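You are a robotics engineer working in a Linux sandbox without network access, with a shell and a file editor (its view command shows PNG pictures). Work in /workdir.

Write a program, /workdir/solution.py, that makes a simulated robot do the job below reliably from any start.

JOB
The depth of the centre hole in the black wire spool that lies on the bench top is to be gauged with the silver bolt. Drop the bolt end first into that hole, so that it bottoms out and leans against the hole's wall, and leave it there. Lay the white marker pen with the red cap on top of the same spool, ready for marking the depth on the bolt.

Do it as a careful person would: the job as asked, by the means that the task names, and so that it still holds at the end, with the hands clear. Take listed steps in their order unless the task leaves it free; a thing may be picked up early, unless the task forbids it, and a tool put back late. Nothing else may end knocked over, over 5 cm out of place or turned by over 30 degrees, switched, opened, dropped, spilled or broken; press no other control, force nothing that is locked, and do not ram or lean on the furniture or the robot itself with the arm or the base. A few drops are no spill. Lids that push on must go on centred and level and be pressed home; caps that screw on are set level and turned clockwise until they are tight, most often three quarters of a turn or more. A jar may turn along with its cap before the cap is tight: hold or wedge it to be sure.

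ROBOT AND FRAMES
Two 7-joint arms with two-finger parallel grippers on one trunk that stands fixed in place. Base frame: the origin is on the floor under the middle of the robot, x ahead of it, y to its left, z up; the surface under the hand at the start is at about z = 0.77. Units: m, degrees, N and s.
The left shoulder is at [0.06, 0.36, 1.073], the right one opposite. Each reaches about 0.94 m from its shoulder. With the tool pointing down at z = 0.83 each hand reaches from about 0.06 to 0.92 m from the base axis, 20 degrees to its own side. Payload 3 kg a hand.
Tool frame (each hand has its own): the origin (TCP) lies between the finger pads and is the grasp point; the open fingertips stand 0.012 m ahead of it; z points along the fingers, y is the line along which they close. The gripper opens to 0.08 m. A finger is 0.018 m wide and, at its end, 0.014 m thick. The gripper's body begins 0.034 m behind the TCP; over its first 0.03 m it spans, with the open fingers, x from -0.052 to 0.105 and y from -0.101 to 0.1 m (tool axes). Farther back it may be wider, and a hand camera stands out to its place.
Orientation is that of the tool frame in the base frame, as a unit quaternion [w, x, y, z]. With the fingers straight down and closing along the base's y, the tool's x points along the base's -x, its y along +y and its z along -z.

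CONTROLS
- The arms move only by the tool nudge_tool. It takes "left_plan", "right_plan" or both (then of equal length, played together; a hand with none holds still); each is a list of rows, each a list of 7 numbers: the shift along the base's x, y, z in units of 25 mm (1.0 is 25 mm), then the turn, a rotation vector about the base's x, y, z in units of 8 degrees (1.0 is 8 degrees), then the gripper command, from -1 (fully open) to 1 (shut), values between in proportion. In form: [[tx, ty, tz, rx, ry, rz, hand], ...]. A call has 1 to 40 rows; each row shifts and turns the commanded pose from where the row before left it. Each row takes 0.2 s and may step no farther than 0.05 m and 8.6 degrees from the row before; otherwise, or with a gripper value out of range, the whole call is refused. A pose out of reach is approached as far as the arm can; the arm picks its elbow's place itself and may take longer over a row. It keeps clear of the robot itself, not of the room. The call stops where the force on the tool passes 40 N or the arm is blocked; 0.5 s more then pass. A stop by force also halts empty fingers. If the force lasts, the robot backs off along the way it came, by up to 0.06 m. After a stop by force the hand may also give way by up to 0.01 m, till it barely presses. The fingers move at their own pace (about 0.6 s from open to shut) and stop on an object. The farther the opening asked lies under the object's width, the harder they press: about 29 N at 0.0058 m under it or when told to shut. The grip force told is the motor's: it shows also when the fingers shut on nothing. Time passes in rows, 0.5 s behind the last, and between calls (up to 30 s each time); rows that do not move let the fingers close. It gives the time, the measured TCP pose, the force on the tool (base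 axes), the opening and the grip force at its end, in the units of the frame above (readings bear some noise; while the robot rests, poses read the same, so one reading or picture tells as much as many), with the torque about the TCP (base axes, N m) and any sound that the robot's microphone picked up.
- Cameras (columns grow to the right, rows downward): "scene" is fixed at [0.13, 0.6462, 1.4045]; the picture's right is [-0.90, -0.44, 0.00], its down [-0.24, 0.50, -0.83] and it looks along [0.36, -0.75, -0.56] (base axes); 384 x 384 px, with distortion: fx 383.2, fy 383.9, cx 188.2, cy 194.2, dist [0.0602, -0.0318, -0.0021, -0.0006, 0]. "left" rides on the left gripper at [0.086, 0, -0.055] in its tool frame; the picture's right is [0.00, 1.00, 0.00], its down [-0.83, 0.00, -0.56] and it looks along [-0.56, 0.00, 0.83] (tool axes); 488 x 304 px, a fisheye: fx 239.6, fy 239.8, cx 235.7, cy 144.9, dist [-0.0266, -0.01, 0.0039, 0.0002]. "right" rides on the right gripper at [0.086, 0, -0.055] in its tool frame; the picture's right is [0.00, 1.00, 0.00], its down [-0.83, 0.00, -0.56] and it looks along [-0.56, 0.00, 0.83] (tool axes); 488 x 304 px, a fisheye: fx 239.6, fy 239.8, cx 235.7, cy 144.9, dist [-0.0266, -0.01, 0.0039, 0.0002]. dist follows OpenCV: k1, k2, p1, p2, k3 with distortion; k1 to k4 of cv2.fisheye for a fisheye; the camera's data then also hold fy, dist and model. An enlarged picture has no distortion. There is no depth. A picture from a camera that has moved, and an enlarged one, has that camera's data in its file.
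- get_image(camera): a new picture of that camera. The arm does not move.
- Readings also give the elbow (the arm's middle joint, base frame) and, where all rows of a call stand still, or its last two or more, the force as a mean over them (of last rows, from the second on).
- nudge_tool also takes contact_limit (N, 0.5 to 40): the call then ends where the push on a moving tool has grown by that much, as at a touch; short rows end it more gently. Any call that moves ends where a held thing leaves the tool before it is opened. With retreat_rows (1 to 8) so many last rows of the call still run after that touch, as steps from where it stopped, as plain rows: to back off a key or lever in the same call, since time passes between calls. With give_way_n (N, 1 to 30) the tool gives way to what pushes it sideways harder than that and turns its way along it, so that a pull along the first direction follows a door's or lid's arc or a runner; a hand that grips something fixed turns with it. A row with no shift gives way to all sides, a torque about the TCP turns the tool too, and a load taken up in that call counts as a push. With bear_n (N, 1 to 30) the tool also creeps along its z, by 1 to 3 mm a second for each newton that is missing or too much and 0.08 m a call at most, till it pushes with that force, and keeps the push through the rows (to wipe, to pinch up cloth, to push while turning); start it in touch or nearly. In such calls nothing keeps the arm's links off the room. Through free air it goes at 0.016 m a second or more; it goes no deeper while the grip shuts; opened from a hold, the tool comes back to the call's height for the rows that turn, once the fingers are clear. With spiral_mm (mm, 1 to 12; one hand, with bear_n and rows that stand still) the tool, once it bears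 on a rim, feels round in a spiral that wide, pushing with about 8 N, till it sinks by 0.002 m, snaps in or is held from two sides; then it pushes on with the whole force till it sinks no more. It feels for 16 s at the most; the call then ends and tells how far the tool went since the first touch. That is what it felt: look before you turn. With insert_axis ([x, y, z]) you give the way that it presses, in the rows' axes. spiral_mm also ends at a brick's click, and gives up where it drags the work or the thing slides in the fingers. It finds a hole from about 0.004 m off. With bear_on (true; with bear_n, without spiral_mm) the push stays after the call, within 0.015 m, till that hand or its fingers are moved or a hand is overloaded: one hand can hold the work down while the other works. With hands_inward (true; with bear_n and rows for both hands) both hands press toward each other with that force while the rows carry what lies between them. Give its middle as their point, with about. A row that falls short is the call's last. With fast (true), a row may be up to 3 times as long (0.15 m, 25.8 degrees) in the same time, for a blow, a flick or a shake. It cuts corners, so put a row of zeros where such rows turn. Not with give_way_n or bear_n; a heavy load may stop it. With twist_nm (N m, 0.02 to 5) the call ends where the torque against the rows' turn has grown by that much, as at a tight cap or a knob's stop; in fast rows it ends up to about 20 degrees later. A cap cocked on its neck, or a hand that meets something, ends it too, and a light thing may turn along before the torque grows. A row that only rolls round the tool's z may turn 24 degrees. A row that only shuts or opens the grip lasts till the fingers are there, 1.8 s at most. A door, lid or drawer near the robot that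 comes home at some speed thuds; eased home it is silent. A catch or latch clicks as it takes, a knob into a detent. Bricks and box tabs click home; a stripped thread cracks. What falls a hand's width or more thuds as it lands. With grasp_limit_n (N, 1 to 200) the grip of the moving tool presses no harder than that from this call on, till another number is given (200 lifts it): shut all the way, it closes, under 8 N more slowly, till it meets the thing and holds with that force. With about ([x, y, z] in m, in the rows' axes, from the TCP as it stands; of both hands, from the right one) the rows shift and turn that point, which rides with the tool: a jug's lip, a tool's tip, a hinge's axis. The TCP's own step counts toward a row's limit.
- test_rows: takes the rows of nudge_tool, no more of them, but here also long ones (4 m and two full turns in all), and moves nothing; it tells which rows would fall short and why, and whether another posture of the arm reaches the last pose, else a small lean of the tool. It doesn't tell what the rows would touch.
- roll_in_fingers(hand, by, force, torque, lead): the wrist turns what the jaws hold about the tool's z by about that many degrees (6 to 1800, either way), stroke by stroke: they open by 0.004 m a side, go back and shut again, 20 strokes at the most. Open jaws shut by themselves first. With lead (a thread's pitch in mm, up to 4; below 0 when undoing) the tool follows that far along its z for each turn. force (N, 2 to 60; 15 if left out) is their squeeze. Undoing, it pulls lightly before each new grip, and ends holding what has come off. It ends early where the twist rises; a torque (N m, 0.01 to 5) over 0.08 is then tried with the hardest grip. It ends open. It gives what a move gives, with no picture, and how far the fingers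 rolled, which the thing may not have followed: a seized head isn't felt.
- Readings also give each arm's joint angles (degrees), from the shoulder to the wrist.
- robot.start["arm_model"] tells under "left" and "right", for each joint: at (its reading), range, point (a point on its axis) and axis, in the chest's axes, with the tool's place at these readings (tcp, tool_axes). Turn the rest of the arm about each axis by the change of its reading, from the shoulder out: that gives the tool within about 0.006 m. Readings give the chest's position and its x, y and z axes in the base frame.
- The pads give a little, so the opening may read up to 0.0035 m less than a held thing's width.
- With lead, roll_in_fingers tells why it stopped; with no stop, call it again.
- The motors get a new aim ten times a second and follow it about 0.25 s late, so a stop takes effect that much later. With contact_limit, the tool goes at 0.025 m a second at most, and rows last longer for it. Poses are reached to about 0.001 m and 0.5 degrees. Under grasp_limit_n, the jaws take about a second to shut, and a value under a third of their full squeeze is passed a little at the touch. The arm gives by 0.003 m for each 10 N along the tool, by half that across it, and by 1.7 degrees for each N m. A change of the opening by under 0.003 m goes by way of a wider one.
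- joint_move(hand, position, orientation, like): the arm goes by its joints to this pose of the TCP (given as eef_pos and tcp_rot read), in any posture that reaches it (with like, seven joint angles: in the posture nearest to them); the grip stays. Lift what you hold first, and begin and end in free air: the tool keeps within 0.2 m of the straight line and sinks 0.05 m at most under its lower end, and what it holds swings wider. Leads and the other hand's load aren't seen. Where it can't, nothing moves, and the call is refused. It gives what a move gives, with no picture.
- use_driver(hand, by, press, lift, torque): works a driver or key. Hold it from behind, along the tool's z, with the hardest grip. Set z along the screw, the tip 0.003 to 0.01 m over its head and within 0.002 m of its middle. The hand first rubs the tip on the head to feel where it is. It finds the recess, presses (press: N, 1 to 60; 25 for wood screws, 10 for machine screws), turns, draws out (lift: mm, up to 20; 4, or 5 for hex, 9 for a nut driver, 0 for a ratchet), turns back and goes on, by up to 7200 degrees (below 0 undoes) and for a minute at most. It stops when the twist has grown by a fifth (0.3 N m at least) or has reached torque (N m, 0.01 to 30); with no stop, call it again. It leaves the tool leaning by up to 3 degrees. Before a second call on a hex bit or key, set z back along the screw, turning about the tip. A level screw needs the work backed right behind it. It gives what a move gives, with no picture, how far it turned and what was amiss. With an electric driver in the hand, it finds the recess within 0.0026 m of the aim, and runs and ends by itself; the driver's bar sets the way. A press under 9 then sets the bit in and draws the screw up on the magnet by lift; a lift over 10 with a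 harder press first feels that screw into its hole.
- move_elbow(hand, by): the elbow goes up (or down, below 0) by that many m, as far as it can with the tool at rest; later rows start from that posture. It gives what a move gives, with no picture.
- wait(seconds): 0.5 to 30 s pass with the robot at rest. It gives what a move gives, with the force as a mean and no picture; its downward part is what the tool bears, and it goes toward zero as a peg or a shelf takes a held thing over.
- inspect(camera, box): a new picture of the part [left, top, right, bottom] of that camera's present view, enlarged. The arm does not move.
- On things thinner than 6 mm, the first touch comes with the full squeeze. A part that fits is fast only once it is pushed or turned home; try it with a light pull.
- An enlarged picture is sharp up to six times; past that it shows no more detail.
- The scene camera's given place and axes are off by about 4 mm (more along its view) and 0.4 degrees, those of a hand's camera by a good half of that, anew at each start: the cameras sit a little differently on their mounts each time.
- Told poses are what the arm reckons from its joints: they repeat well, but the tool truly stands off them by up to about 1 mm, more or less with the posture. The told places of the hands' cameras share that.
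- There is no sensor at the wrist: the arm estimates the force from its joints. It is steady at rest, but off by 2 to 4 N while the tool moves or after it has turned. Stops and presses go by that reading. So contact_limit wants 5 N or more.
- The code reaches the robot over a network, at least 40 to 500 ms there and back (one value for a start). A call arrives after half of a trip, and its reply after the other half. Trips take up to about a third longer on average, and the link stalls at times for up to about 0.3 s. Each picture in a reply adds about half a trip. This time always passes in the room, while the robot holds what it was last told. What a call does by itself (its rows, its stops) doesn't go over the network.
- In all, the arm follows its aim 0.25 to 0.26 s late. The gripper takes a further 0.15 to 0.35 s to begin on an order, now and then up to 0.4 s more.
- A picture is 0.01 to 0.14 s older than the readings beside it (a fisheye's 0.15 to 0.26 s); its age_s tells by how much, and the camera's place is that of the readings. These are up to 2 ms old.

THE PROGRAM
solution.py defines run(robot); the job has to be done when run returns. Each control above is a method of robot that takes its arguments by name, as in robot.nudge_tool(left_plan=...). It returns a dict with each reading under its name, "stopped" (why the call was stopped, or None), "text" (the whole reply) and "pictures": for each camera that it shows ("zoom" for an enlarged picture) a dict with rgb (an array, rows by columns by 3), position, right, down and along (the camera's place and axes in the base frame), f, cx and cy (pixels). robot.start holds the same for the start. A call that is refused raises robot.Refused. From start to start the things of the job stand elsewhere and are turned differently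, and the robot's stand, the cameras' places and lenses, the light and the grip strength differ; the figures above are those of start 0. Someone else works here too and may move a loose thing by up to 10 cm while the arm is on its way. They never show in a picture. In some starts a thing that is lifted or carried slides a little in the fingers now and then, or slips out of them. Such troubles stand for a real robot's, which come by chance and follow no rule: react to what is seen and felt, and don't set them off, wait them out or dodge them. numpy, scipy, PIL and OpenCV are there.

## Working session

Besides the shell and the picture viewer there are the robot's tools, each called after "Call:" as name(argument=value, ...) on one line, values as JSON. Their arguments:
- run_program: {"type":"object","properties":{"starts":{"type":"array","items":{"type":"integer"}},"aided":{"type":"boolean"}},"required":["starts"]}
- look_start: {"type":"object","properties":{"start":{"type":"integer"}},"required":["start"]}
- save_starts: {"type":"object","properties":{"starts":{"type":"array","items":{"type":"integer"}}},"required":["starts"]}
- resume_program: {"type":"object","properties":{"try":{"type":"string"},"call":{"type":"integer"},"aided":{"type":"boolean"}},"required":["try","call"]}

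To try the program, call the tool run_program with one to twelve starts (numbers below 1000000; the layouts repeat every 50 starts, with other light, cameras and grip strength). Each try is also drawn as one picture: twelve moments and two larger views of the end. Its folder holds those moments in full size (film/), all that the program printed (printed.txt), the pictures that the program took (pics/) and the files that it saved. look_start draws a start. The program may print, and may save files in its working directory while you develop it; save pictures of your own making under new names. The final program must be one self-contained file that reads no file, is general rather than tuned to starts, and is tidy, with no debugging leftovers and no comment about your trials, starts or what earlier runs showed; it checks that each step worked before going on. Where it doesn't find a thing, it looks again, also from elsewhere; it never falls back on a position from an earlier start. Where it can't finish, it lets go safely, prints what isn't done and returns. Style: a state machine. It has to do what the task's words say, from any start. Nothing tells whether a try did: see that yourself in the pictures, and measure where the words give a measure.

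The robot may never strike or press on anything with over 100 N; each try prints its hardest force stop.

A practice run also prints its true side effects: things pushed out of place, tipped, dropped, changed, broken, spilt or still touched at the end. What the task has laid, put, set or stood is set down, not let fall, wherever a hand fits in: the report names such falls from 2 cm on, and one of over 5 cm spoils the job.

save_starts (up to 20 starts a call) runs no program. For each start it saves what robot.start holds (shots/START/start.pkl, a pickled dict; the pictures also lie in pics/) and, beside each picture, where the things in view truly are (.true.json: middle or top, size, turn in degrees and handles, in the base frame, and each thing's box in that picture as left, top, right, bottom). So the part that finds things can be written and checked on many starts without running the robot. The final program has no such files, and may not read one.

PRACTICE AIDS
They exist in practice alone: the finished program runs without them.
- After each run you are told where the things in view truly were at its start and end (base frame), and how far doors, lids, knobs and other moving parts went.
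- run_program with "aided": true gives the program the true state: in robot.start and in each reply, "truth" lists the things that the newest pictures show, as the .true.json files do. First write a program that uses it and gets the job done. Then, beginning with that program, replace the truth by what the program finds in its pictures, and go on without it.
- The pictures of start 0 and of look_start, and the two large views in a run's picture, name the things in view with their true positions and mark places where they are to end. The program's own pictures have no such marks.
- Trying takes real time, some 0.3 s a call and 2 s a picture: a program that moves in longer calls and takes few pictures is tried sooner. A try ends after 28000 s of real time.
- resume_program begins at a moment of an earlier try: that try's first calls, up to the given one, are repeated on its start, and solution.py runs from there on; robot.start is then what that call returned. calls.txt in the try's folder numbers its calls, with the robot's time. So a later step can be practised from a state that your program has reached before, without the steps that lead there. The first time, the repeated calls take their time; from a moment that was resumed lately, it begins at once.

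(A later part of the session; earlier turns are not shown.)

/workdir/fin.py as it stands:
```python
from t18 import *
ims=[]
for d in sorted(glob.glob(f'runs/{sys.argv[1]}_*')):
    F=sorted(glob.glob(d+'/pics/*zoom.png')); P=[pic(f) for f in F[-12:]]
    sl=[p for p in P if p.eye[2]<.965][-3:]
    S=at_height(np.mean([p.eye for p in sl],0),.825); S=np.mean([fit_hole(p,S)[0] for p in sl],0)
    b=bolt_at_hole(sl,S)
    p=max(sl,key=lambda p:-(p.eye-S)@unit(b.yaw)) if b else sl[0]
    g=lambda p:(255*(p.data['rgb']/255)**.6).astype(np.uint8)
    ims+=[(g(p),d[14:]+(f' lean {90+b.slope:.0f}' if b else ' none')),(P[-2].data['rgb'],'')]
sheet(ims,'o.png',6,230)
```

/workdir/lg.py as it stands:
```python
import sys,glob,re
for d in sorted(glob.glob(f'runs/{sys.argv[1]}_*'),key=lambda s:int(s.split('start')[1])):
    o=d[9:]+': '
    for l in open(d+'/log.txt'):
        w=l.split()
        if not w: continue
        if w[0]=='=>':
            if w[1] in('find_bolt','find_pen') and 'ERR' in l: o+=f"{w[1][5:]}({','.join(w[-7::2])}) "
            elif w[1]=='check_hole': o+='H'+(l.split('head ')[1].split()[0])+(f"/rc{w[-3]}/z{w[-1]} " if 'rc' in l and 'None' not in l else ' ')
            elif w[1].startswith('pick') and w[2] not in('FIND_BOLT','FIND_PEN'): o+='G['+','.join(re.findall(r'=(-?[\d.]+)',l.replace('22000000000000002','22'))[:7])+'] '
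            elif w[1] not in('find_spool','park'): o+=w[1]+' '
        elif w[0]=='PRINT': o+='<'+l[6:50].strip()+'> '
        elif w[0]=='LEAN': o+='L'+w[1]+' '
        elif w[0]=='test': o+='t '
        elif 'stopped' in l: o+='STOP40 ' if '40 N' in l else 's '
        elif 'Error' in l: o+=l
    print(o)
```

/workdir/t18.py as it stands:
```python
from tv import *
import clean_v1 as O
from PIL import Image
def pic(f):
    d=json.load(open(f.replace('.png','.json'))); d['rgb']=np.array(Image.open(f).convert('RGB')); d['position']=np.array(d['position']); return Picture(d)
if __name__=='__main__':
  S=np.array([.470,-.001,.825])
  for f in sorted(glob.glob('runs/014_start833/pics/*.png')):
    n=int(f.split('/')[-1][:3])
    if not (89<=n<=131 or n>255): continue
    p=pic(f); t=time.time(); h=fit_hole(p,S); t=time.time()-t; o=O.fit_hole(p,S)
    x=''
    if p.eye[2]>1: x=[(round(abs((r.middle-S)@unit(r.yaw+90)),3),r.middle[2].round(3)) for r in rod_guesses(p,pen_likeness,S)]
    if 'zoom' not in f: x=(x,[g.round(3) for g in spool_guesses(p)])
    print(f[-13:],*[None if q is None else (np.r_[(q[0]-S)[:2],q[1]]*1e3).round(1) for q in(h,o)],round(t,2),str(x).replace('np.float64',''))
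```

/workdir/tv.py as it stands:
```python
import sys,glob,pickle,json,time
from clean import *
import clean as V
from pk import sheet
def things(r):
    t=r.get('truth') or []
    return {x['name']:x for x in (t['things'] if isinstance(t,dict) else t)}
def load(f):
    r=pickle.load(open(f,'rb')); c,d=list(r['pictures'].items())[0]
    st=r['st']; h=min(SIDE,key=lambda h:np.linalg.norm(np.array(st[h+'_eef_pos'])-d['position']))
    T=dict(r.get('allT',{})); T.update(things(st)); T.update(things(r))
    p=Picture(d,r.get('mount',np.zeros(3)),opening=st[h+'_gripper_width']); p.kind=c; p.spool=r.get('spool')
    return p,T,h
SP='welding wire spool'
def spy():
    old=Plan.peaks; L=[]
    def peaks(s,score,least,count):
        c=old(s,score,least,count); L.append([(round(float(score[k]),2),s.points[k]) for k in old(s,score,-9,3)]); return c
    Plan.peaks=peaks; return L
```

```bash
cd /workdir && cat t21.py; python3 lg.py 020 | head -60; python3 lg.py 021 | head -60
```

```text
from tv import *
S=np.array([0.5,0,SPOOL_TOP_Z])
class Stop(Exception): pass
class A:
    def choose(s,o): raise Stop(min(o,key=lambda x:x[0]) if o else None)
for name,G,L,H,SS in(('bolt',HEAD_GRIPS+SPARE_GRIPS+CORNER_GRIPS,.057,(.08,.09,.096,.101,.104,.106,.108,.111,.115),np.arange(0,.101,.01)),('pen',PEN_GRIPS,.135,(.1,.106,.109,.115,.125,.14,.155),np.arange(0,.141,.02))):
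    j=Job.__new__(Job); j.arm=A(); j.spool=S; j.thing=Thing(name,L,1,G,None); print(name,np.round(SS*1e3)); G=sorted(G,key=lambda g:g.cost)
    for h in H:
        o=f'{h:.3f} '
        for s_ in SS:
            rod=Rod(np.array([.5+h,s_,.779]),90); j.thing.rod=rod
            if min(apart(rod.point(s),S) for s in np.linspace(-L/2,L/2,21))<.1035: o+='    .   '; continue
            g=next((g for g in G if g.clears(rod,S)),None)
            if g: o+=f'{g.cost:6.1f}  '; continue
            t=time.time()
            try: j.shove()
            except Stop as e:
                r=e.args[0]; o+='   XX   ' if r is None else f'{(r[2].place-r[1].place)[1]*1e3:+4.0f}/{r[0]:<3.0f}'
            t=time.time()-t
        print(o)
    print(t)
start6017: L@0.20 HNone [h107.9,s-28] bolt(0.4,0.7,4.0,-2.0) G[] shove L@0.21 HNone [h106.4,s-79] bolt(0.5,0.3,4.0,-1.0) G[-0.022,0.018,180,28,0.0,0.0,0.0] drop_bolt L17@0.63 H15.5/rc7.6/z0.8 pen(0.6,1.3,0.0,-0.5) G[0,0.017,180,0,0,0.0,0.0] lay_pen L17@0.50 H12.7/rc7.6/z0.8 pen(0.1,1.6,0.0,0.3) <Done: the bolt leans in the hole and the pen> 
start6017: L@0.21 HNone [h103.9,s-1] bolt(0.6,-0.4,4.0,-1.0) <The bolt has moved.> pick_bolt [h104.9,s-2] bolt(0.4,0.6,4.0,-1.0) G[0,0.057,90,21,0.0,0.0,0.004] s free_bolt bolt(-1.1,-0.7,4.0,-1.0) G[-0.022,0.018,0,-15,0.0,0.0,0.0] drop_bolt L17@0.46 H14.1/rc7.8/z0.798 pen(0.6,1.4,0.0,-0.4) G[0,0.017,180,0,0,0.0,0.0] lay_pen L26@0.56 H18.9/rc7.8/z0.798 t pen(0.8,2.0,0.0,0.4) <Done: the bolt leans in the hole and the pen> 
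```

Call:
run_program(starts=[8017,8122,8223,8325,8426,8527,8630,8732,8834,8935,9036,9137])

```text
start 8017: the program ran to its end; ended at 263 s after 120 calls; force stops 0; side effects: none; picture: runs/022_start8017/film.png
truly, at the start (base frame, m): bolt middle [0.47, 0.413, 0.779], turned -55.0 degrees; welding wire spool middle [0.489, 0.169, 0.797], turned 9.0 degrees; marker pen middle [0.425, -0.082, 0.779], turned -39.0 degrees; pliers middle [0.672, 0.46, 0.778], turned -94.0 degrees; arc switch middle [0.738, 0.635, 0.832], turned to 0.0 degrees (shut 0.0, open 60.0); work lamp switch middle [0.738, 0.725, 0.832], turned to 60.0 degrees (shut 0.0, open 60.0)
truly, at the end (base frame, m): bolt middle [0.485, 0.163, 0.798], turned 82.0 degrees; welding wire spool middle [0.489, 0.169, 0.797], turned 9.0 degrees; marker pen middle [0.519, 0.199, 0.834], turned -45.0 degrees; pliers middle [0.672, 0.46, 0.778], turned -94.0 degrees
truly, parts that move: arc switch turns from 0 (shut) to 60 (open) degrees: 0 at the start, 0 to 0 on the way, 0 at the end; work lamp switch turns from 0 (shut) to 60 (open) degrees: 60 at the start, 60 to 60 on the way, 60 at the end; front push clamp lever turns from 0 (shut) to 72 (open) degrees: -0 at the start, -0 to -0 on the way, -0 at the end; torch trigger slides from 0 (shut) to 5 (open) mm: -0 at the start, -0 to -0 on the way, -0 at the end
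drop_bolt: the held thing slipped out
Done: the bolt leans in the hole and the pen lies on the spool.

start 8122: the program ran to its end; ended at 273 s after 133 calls; force stops 0; side effects: none; picture: runs/022_start8122/film.png
truly, at the start (base frame, m): bolt middle [0.519, 0.286, 0.779], turned 131.0 degrees; welding wire spool middle [0.58, -0.05, 0.797], turned -90.0 degrees; marker pen middle [0.553, -0.235, 0.779], turned -78.0 degrees; abrasive sponge middle [0.715, -0.32, 0.786]; torch trigger middle [0.807, -0.233, 0.788], slid to -0.0 (shut 0.0, open 0.005); welding torch middle [0.811, -0.201, 0.788], turned -145.0 degrees; aluminium test plate middle [0.78, 0.175, 0.773], turned -92.0 degrees; pliers middle [0.722, 0.409, 0.778], turned -94.0 degrees
truly, at the end (base frame, m): bolt middle [0.587, -0.054, 0.799], turned 176.0 degrees; welding wire spool middle [0.58, -0.05, 0.797], turned -90.0 degrees; marker pen middle [0.537, -0.048, 0.835], turned -90.0 degrees
truly, parts that move: torch trigger slides from 0 (shut) to 5 (open) mm: -0 at the start, -0 to -0 on the way, -0 at the end; front push clamp lever turns from 0 (shut) to 72 (open) degrees: -0 at the start, -0 to -0 on the way, -0 at the end; front push clamp link turns from 0 (shut) to 36 (open) degrees: -0 at the start, -0 to -0 on the way, -0 at the end; arc switch turns from 0 (shut) to 60 (open) degrees: 0 at the start, 0 to 0 on the way, 0 at the end
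drop_bolt: the held thing slipped out
The pen has moved.
Done: the bolt leans in the hole and the pen lies on the spool.

start 8223: the program ran to its end; ended at 221 s after 103 calls; force stops 0; side effects: none; picture: runs/022_start8223/film.png
truly, at the start (base frame, m): bolt middle [0.518, 0.352, 0.779], turned 161.0 degrees; welding wire spool middle [0.58, 0.0, 0.797], turned -90.0 degrees; marker pen middle [0.593, -0.241, 0.779], turned 92.0 degrees; abrasive sponge middle [0.715, -0.27, 0.786]; torch trigger middle [0.807, -0.183, 0.788], slid to -0.0 (shut 0.0, open 0.005); pliers middle [0.722, 0.459, 0.778], turned -94.0 degrees; welding torch middle [0.811, -0.151, 0.788], turned -145.0 degrees; aluminium test plate middle [0.78, 0.225, 0.773], turned -92.0 degrees; wire brush middle [0.825, 0.45, 0.79], turned -86.0 degrees; gas nozzle middle [0.8, 0.012, 0.788], turned -145.0 degrees
truly, at the end (base frame, m): bolt middle [0.583, -0.006, 0.799], turned 106.0 degrees; welding wire spool middle [0.58, 0.0, 0.797], turned -90.0 degrees; marker pen middle [0.538, -0.001, 0.834], turned 90.0 degrees
truly, parts that move: torch trigger slides from 0 (shut) to 5 (open) mm: -0 at the start, -0 to -0 on the way, -0 at the end; front push clamp lever turns from 0 (shut) to 72 (open) degrees: -0 at the start, -0 to -0 on the way, -0 at the end; arc switch turns from 0 (shut) to 60 (open) degrees: 0 at the start, 0 to 0 on the way, 0 at the end; work lamp switch turns from 0 (shut) to 60 (open) degrees: 60 at the start, 60 to 60 on the way, 60 at the end
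Done: the bolt leans in the hole and the pen lies on the spool.

start 8325: the program ran to its end; ended at 307 s after 156 calls; force stops 0; side effects: none; picture: runs/022_start8325/film.png
truly, at the start (base frame, m): bolt middle [0.627, 0.245, 0.779], turned -112.0 degrees; welding wire spool middle [0.445, -0.066, 0.797], turned 179.0 degrees; marker pen middle [0.398, -0.28, 0.779], turned -91.0 degrees; aluminium test plate middle [0.73, 0.175, 0.773], turned -92.0 degrees; abrasive sponge middle [0.665, -0.32, 0.786]; gas nozzle middle [0.75, -0.038, 0.788], turned -145.0 degrees; front push clamp lever middle [0.977, 0.043, 0.969], turned to -0.0 degrees (shut 0.0, open 72.0); wire brush middle [0.775, 0.4, 0.79], turned -86.0 degrees; front push clamp link middle [0.989, 0.043, 0.938], turned to -0.0 degrees (shut 0.0, open 36.0); rusty steel flat bar middle [0.85, 0.265, 0.772], turned -90.0 degrees; torch trigger middle [0.757, -0.233, 0.788], slid to -0.0 (shut 0.0, open 0.005); pliers middle [0.672, 0.409, 0.778], turned -94.0 degrees; welding torch middle [0.761, -0.201, 0.788], turned -145.0 degrees
truly, at the end (base frame, m): bolt middle [0.441, -0.073, 0.799], turned 83.0 degrees; welding wire spool middle [0.445, -0.066, 0.797], turned 179.0 degrees; marker pen middle [0.487, -0.065, 0.834], turned -90.0 degrees; pliers middle [0.672, 0.409, 0.778], turned -94.0 degrees; abrasive sponge middle [0.665, -0.32, 0.786]
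truly, parts that move: front push clamp lever turns from 0 (shut) to 72 (open) degrees: -0 at the start, -0 to -0 on the way, -0 at the end; front push clamp link turns from 0 (shut) to 36 (open) degrees: -0 at the start, -0 to -0 on the way, -0 at the end; torch trigger slides from 0 (shut) to 5 (open) mm: -0 at the start, -0 to -0 on the way, -0 at the end; arc switch turns from 0 (shut) to 60 (open) degrees: 0 at the start, 0 to 0 on the way, 0 at the end; work lamp switch turns from 0 (shut) to 60 (open) degrees: 60 at the start, 60 to 60 on the way, 60 at the end
The bolt has moved.
drop_bolt: the held thing slipped out
drop_bolt: the held thing slipped out
Done: the bolt leans in the hole and the pen lies on the spool.

start 8426: the program ran to its end; ended at 185 s after 94 calls; force stops 0; side effects: none; picture: runs/022_start8426/film.png
truly, at the start (base frame, m): bolt middle [0.58, 0.159, 0.779], turned -87.0 degrees; welding wire spool middle [0.462, -0.044, 0.797], turned 9.0 degrees; marker pen middle [0.441, -0.268, 0.779], turned 20.0 degrees; abrasive sponge middle [0.665, -0.27, 0.786]; torch trigger middle [0.757, -0.183, 0.788], slid to -0.0 (shut 0.0, open 0.005); welding torch middle [0.761, -0.151, 0.788], turned -145.0 degrees; aluminium test plate middle [0.73, 0.225, 0.773], turned -92.0 degrees; gas nozzle middle [0.75, 0.012, 0.788], turned -145.0 degrees
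truly, at the end (base frame, m): bolt middle [0.46, -0.047, 0.799], turned 44.0 degrees; welding wire spool middle [0.462, -0.044, 0.797], turned 9.0 degrees; marker pen middle [0.492, -0.075, 0.834], turned 45.0 degrees; pliers middle [0.672, 0.459, 0.778], turned -94.0 degrees
truly, parts that move: torch trigger slides from 0 (shut) to 5 (open) mm: -0 at the start, -0 to -0 on the way, -0 at the end; front push clamp lever turns from 0 (shut) to 72 (open) degrees: -0 at the start, -0 to -0 on the way, -0 at the end
Done: the bolt leans in the hole and the pen lies on the spool.

start 8527: the program ran to its end; ended at 333 s after 138 calls; force stops 0; side effects: none; picture: runs/022_start8527/film.png
truly, at the start (base frame, m): bolt middle [0.507, 0.215, 0.779], turned 155.0 degrees; welding wire spool middle [0.48, 0.0, 0.797], turned -90.0 degrees; marker pen middle [0.369, -0.232, 0.779], turned -109.0 degrees; abrasive sponge middle [0.615, -0.27, 0.786]; torch trigger middle [0.707, -0.183, 0.788], slid to -0.0 (shut 0.0, open 0.005); welding torch middle [0.711, -0.151, 0.788], turned -145.0 degrees; aluminium test plate middle [0.68, 0.225, 0.773], turned -92.0 degrees; pliers middle [0.622, 0.459, 0.778], turned -94.0 degrees; wire brush middle [0.725, 0.45, 0.79], turned -86.0 degrees; gas nozzle middle [0.7, 0.012, 0.788], turned -145.0 degrees; rusty steel flat bar middle [0.8, 0.315, 0.772], turned -90.0 degrees
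truly, at the end (base frame, m): bolt middle [0.475, -0.004, 0.799], turned 40.0 degrees; welding wire spool middle [0.48, 0.0, 0.797], turned -90.0 degrees; marker pen middle [0.522, -0.01, 0.834], turned -105.0 degrees; pliers middle [0.622, 0.459, 0.778], turned -94.0 degrees; abrasive sponge middle [0.615, -0.27, 0.786]; arc switch middle [0.688, 0.635, 0.832], turned to 0.0 degrees (shut 0.0, open 60.0)
truly, parts that move: torch trigger slides from 0 (shut) to 5 (open) mm: -0 at the start, -0 to -0 on the way, -0 at the end; front push clamp lever turns from 0 (shut) to 72 (open) degrees: -0 at the start, -0 to -0 on the way, -0 at the end; front push clamp link turns from 0 (shut) to 36 (open) degrees: -0 at the start, -0 to -0 on the way, -0 at the end; arc switch turns from 0 (shut) to 60 (open) degrees: 0 at the start, 0 to 0 on the way, 0 at the end
drop_bolt: the held thing slipped out
Done: the bolt leans in the hole and the pen lies on the spool.

start 8630: the program ran to its end; ended at 207 s after 107 calls; force stops 0; side effects: none; picture: runs/022_start8630/film.png
truly, at the start (base frame, m): bolt middle [0.508, 0.369, 0.779], turned -96.0 degrees; welding wire spool middle [0.53, -0.05, 0.797], turned -90.0 degrees; marker pen middle [0.449, -0.299, 0.779], turned 44.0 degrees; aluminium test plate middle [0.73, 0.175, 0.773], turned -92.0 degrees; abrasive sponge middle [0.665, -0.32, 0.786]; pliers middle [0.672, 0.409, 0.778], turned -94.0 degrees; torch trigger middle [0.757, -0.233, 0.788], slid to -0.0 (shut 0.0, open 0.005); welding torch middle [0.761, -0.201, 0.788], turned -145.0 degrees; wire brush middle [0.775, 0.4, 0.79], turned -86.0 degrees; gas nozzle middle [0.75, -0.038, 0.788], turned -145.0 degrees
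truly, at the end (base frame, m): bolt middle [0.533, -0.057, 0.799], turned 80.0 degrees; welding wire spool middle [0.53, -0.05, 0.797], turned -90.0 degrees; marker pen middle [0.52, -0.011, 0.834], turned 15.0 degrees; pliers middle [0.672, 0.409, 0.778], turned -94.0 degrees; abrasive sponge middle [0.665, -0.32, 0.786]
truly, parts that move: torch trigger slides from 0 (shut) to 5 (open) mm: -0 at the start, -0 to -0 on the way, -0 at the end; front push clamp lever turns from 0 (shut) to 72 (open) degrees: -0 at the start, -0 to -0 on the way, -0 at the end; front push clamp link turns from 0 (shut) to 36 (open) degrees: -0 at the start, -0 to -0 on the way, -0 at the end; arc switch turns from 0 (shut) to 60 (open) degrees: 0 at the start, 0 to 0 on the way, 0 at the end; work lamp switch turns from 0 (shut) to 60 (open) degrees: 60 at the start, 60 to 60 on the way, 60 at the end
The pen has moved.
Done: the bolt leans in the hole and the pen lies on the spool.

start 8732: the program ran to its end; ended at 200 s after 94 calls; force stops 0; side effects: none; picture: runs/022_start8732/film.png
truly, at the start (base frame, m): bolt middle [0.513, 0.352, 0.779], turned -88.0 degrees; welding wire spool middle [0.462, 0.109, 0.797], turned 173.0 degrees; marker pen middle [0.524, -0.239, 0.779], turned -72.0 degrees; pliers middle [0.672, 0.46, 0.778], turned -94.0 degrees; aluminium test plate middle [0.73, 0.225, 0.773], turned -92.0 degrees
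truly, at the end (base frame, m): bolt middle [0.46, 0.105, 0.799], turned 66.0 degrees; welding wire spool middle [0.462, 0.109, 0.797], turned 173.0 degrees; marker pen middle [0.501, 0.122, 0.834], turned -75.0 degrees; pliers middle [0.672, 0.46, 0.778], turned -94.0 degrees
truly, parts that move: torch trigger slides from 0 (shut) to 5 (open) mm: -0 at the start, -0 to -0 on the way, -0 at the end; arc switch turns from 0 (shut) to 60 (open) degrees: 0 at the start, 0 to 0 on the way, 0 at the end; work lamp switch turns from 0 (shut) to 60 (open) degrees: 60 at the start, 60 to 60 on the way, 60 at the end
Done: the bolt leans in the hole and the pen lies on the spool.

start 8834: the program ran to its end; ended at 233 s after 94 calls; force stops 0; side effects: none; picture: runs/022_start8834/film.png
truly, at the start (base frame, m): bolt middle [0.391, 0.283, 0.779], turned 150.0 degrees; welding wire spool middle [0.45, 0.007, 0.797], turned 83.0 degrees; marker pen middle [0.487, -0.225, 0.779], turned 69.0 degrees; abrasive sponge middle [0.665, -0.27, 0.786]; torch trigger middle [0.757, -0.183, 0.788], slid to -0.0 (shut 0.0, open 0.005); welding torch middle [0.761, -0.151, 0.788], turned -145.0 degrees; pliers middle [0.672, 0.459, 0.778], turned -94.0 degrees; aluminium test plate middle [0.73, 0.225, 0.773], turned -92.0 degrees; wire brush middle [0.775, 0.45, 0.79], turned -86.0 degrees; gas nozzle middle [0.75, 0.012, 0.788], turned -145.0 degrees; rusty steel flat bar middle [0.85, 0.315, 0.772], turned -90.0 degrees; arc switch middle [0.738, 0.635, 0.832], turned to 0.0 degrees (shut 0.0, open 60.0)
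truly, at the end (base frame, m): bolt middle [0.448, 0.002, 0.799], turned 76.0 degrees; welding wire spool middle [0.45, 0.007, 0.797], turned 83.0 degrees; marker pen middle [0.492, -0.006, 0.834], turned 75.0 degrees; pliers middle [0.672, 0.459, 0.778], turned -94.0 degrees
truly, parts that move: torch trigger slides from 0 (shut) to 5 (open) mm: -0 at the start, -0 to -0 on the way, -0 at the end; arc switch turns from 0 (shut) to 60 (open) degrees: 0 at the start, 0 to 0 on the way, 0 at the end
Done: the bolt leans in the hole and the pen lies on the spool.

start 8935: the program ran to its end; ended at 213 s after 94 calls; force stops 0; side effects: none; picture: runs/022_start8935/film.png
truly, at the start (base frame, m): bolt middle [0.64, 0.261, 0.779], turned -122.0 degrees; welding wire spool middle [0.53, -0.05, 0.797], turned -90.0 degrees; marker pen middle [0.481, -0.263, 0.779], turned -125.0 degrees; abrasive sponge middle [0.665, -0.32, 0.786]; torch trigger middle [0.757, -0.233, 0.788], slid to -0.0 (shut 0.0, open 0.005); aluminium test plate middle [0.73, 0.175, 0.773], turned -92.0 degrees; welding torch middle [0.761, -0.201, 0.788], turned -145.0 degrees; pliers middle [0.672, 0.409, 0.778], turned -94.0 degrees; wire brush middle [0.775, 0.4, 0.79], turned -86.0 degrees; gas nozzle middle [0.75, -0.038, 0.788], turned -145.0 degrees; rusty steel flat bar middle [0.85, 0.265, 0.772], turned -90.0 degrees
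truly, at the end (base frame, m): bolt middle [0.529, -0.054, 0.799], turned 51.0 degrees; welding wire spool middle [0.53, -0.05, 0.797], turned -90.0 degrees; marker pen middle [0.566, -0.069, 0.834], turned -120.0 degrees; pliers middle [0.672, 0.409, 0.778], turned -94.0 degrees; abrasive sponge middle [0.665, -0.32, 0.786]
truly, parts that move: torch trigger slides from 0 (shut) to 5 (open) mm: -0 at the start, -0 to -0 on the way, -0 at the end; front push clamp lever turns from 0 (shut) to 72 (open) degrees: -0 at the start, -0 to -0 on the way, -0 at the end; front push clamp link turns from 0 (shut) to 36 (open) degrees: -0 at the start, -0 to -0 on the way, -0 at the end; arc switch turns from 0 (shut) to 60 (open) degrees: 0 at the start, 0 to 0 on the way, 0 at the end; work lamp switch turns from 0 (shut) to 60 (open) degrees: 60 at the start, 60 to 60 on the way, 60 at the end
Done: the bolt leans in the hole and the pen lies on the spool.

start 9036: the program ran to its end; ended at 210 s after 104 calls; force stops 0; side effects: none; picture: runs/022_start9036/film.png
truly, at the start (base frame, m): bolt middle [0.659, 0.22, 0.779], turned -82.0 degrees; welding wire spool middle [0.58, 0.0, 0.797], turned -90.0 degrees; marker pen middle [0.546, -0.244, 0.779], turned -91.0 degrees; abrasive sponge middle [0.715, -0.27, 0.786]; aluminium test plate middle [0.78, 0.225, 0.773], turned -92.0 degrees; torch trigger middle [0.807, -0.183, 0.788], slid to -0.0 (shut 0.0, open 0.005); wire brush middle [0.825, 0.45, 0.79], turned -86.0 degrees; front push clamp lever middle [1.027, 0.093, 0.969], turned to -0.0 degrees (shut 0.0, open 72.0); gas nozzle middle [0.8, 0.012, 0.788], turned -145.0 degrees; pliers middle [0.722, 0.459, 0.778], turned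 -94.0 degrees; welding torch middle [0.811, -0.151, 0.788], turned -145.0 degrees
truly, at the end (base frame, m): bolt middle [0.574, -0.002, 0.799], turned 52.0 degrees; welding wire spool middle [0.58, 0.0, 0.797], turned -90.0 degrees; marker pen middle [0.622, 0.0, 0.834], turned -90.0 degrees
truly, parts that move: torch trigger slides from 0 (shut) to 5 (open) mm: -0 at the start, -0 to -0 on the way, -0 at the end; front push clamp lever turns from 0 (shut) to 72 (open) degrees: -0 at the start, -0 to -0 on the way, -0 at the end; front push clamp link turns from 0 (shut) to 36 (open) degrees: -0 at the start, -0 to -0 on the way, -0 at the end; arc switch turns from 0 (shut) to 60 (open) degrees: 0 at the start, 0 to 0 on the way, 0 at the end; work lamp switch turns from 0 (shut) to 60 (open) degrees: 60 at the start, 60 to 60 on the way, 60 at the end
The bolt has moved.
Done: the bolt leans in the hole and the pen lies on the spool.

start 9137: the program ran to its end; ended at 197 s after 94 calls; force stops 0; side effects: none; picture: runs/022_start9137/film.png
truly, at the start (base frame, m): bolt middle [0.536, 0.257, 0.779], turned -74.0 degrees; welding wire spool middle [0.409, 0.024, 0.797], turned 177.0 degrees; marker pen middle [0.368, -0.198, 0.779], turned 70.0 degrees; abrasive sponge middle [0.615, -0.27, 0.786]; torch trigger middle [0.707, -0.183, 0.788], slid to -0.0 (shut 0.0, open 0.005); welding torch middle [0.711, -0.151, 0.788], turned -145.0 degrees; pliers middle [0.622, 0.459, 0.778], turned -94.0 degrees; aluminium test plate middle [0.68, 0.225, 0.773], turned -92.0 degrees; wire brush middle [0.725, 0.45, 0.79], turned -86.0 degrees; gas nozzle middle [0.7, 0.012, 0.788], turned -145.0 degrees; rusty steel flat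 bar middle [0.8, 0.315, 0.772], turned -90.0 degrees; arc switch middle [0.688, 0.635, 0.832], turned to 0.0 degrees (shut 0.0, open 60.0); front push clamp lever middle [0.927, 0.093, 0.969], turned to -0.0 degrees (shut 0.0, open 72.0)
truly, at the end (base frame, m): bolt middle [0.408, 0.019, 0.799], turned 55.0 degrees; welding wire spool middle [0.409, 0.024, 0.797], turned 177.0 degrees; marker pen middle [0.452, 0.011, 0.834], turned 75.0 degrees; pliers middle [0.622, 0.459, 0.778], turned -94.0 degrees; abrasive sponge middle [0.615, -0.27, 0.786]; arc switch middle [0.688, 0.635, 0.832], turned to 0.0 degrees (shut 0.0, open 60.0)
truly, parts that move: torch trigger slides from 0 (shut) to 5 (open) mm: -0 at the start, -0 to -0 on the way, -0 at the end; arc switch turns from 0 (shut) to 60 (open) degrees: 0 at the start, 0 to 0 on the way, 0 at the end; front push clamp lever turns from 0 (shut) to 72 (open) degrees: -0 at the start, -0 to -0 on the way, -0 at the end; front push clamp link turns from 0 (shut) to 36 (open) degrees: -0 at the start, -0 to -0 on the way, -0 at the end
Done: the bolt leans in the hole and the pen lies on the spool.
```

```bash
cd /workdir && python3 fin.py 022 && sed -i 's/j.arm=A();/j.arm=A(); j.misses=Counter();/' t21.py && timeout 550 python3 t21.py
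```

```text
bolt [  0.  10.  20.  30.  40.  50.  60.  70.  80.  90. 100.]
0.080     .       .       .       .       .       .       .       .       .       .      7.1  
0.090     .       .       .       .       .       .       .       .      8.7     7.3     6.6  
0.096     .       .       .       .       .       .       .      8.7     8.4     7.3     6.6  
0.101     .       .       .       .       .       .    -19/35    8.7     7.9     7.3     6.6  
0.104   11.0   -19/16  -27/16  -35/17  -43/17  -51/18    8.7     8.7     7.9     7.3     6.6  
0.106   10.0    11.0  -107/13 -115/14  +27/14  +19/13    8.7     8.4     7.9     7.1     6.6  
0.108    7.1    10.0    11.0   -35/12  -43/11  +19/13    8.7     8.4     7.1     7.1     6.6  
0.111    7.1     7.1    10.0    10.0    10.0    10.0     8.7     7.1     7.1     7.1     6.6  
0.115    6.0     6.0     6.0     6.0     6.0     6.0     6.0     6.0     6.0     6.0     6.0  
2.218965768814087
pen [  0.  20.  40.  60.  80. 100. 120. 140.]
0.100     .       .       .       .       .      2.0     1.0     0.0  
0.106  -43/12  +27/9     5.0     5.0     3.0     2.0     1.0     0.0  
0.109  -43/9   +19/8     5.0     5.0     3.0     2.0     1.0     0.0  
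0.115  -43/9     7.5     5.0     5.0     2.0     2.0     1.0     0.0  
0.125    7.5     5.0     5.0     3.0     2.0     1.0     1.0     0.0  
0.140    2.0     2.0     2.0     2.0     2.0     1.0     0.0     0.0  
0.155    2.0     2.0     2.0     1.0     1.0     1.0     0.0     0.0  
3.2003443241119385
```

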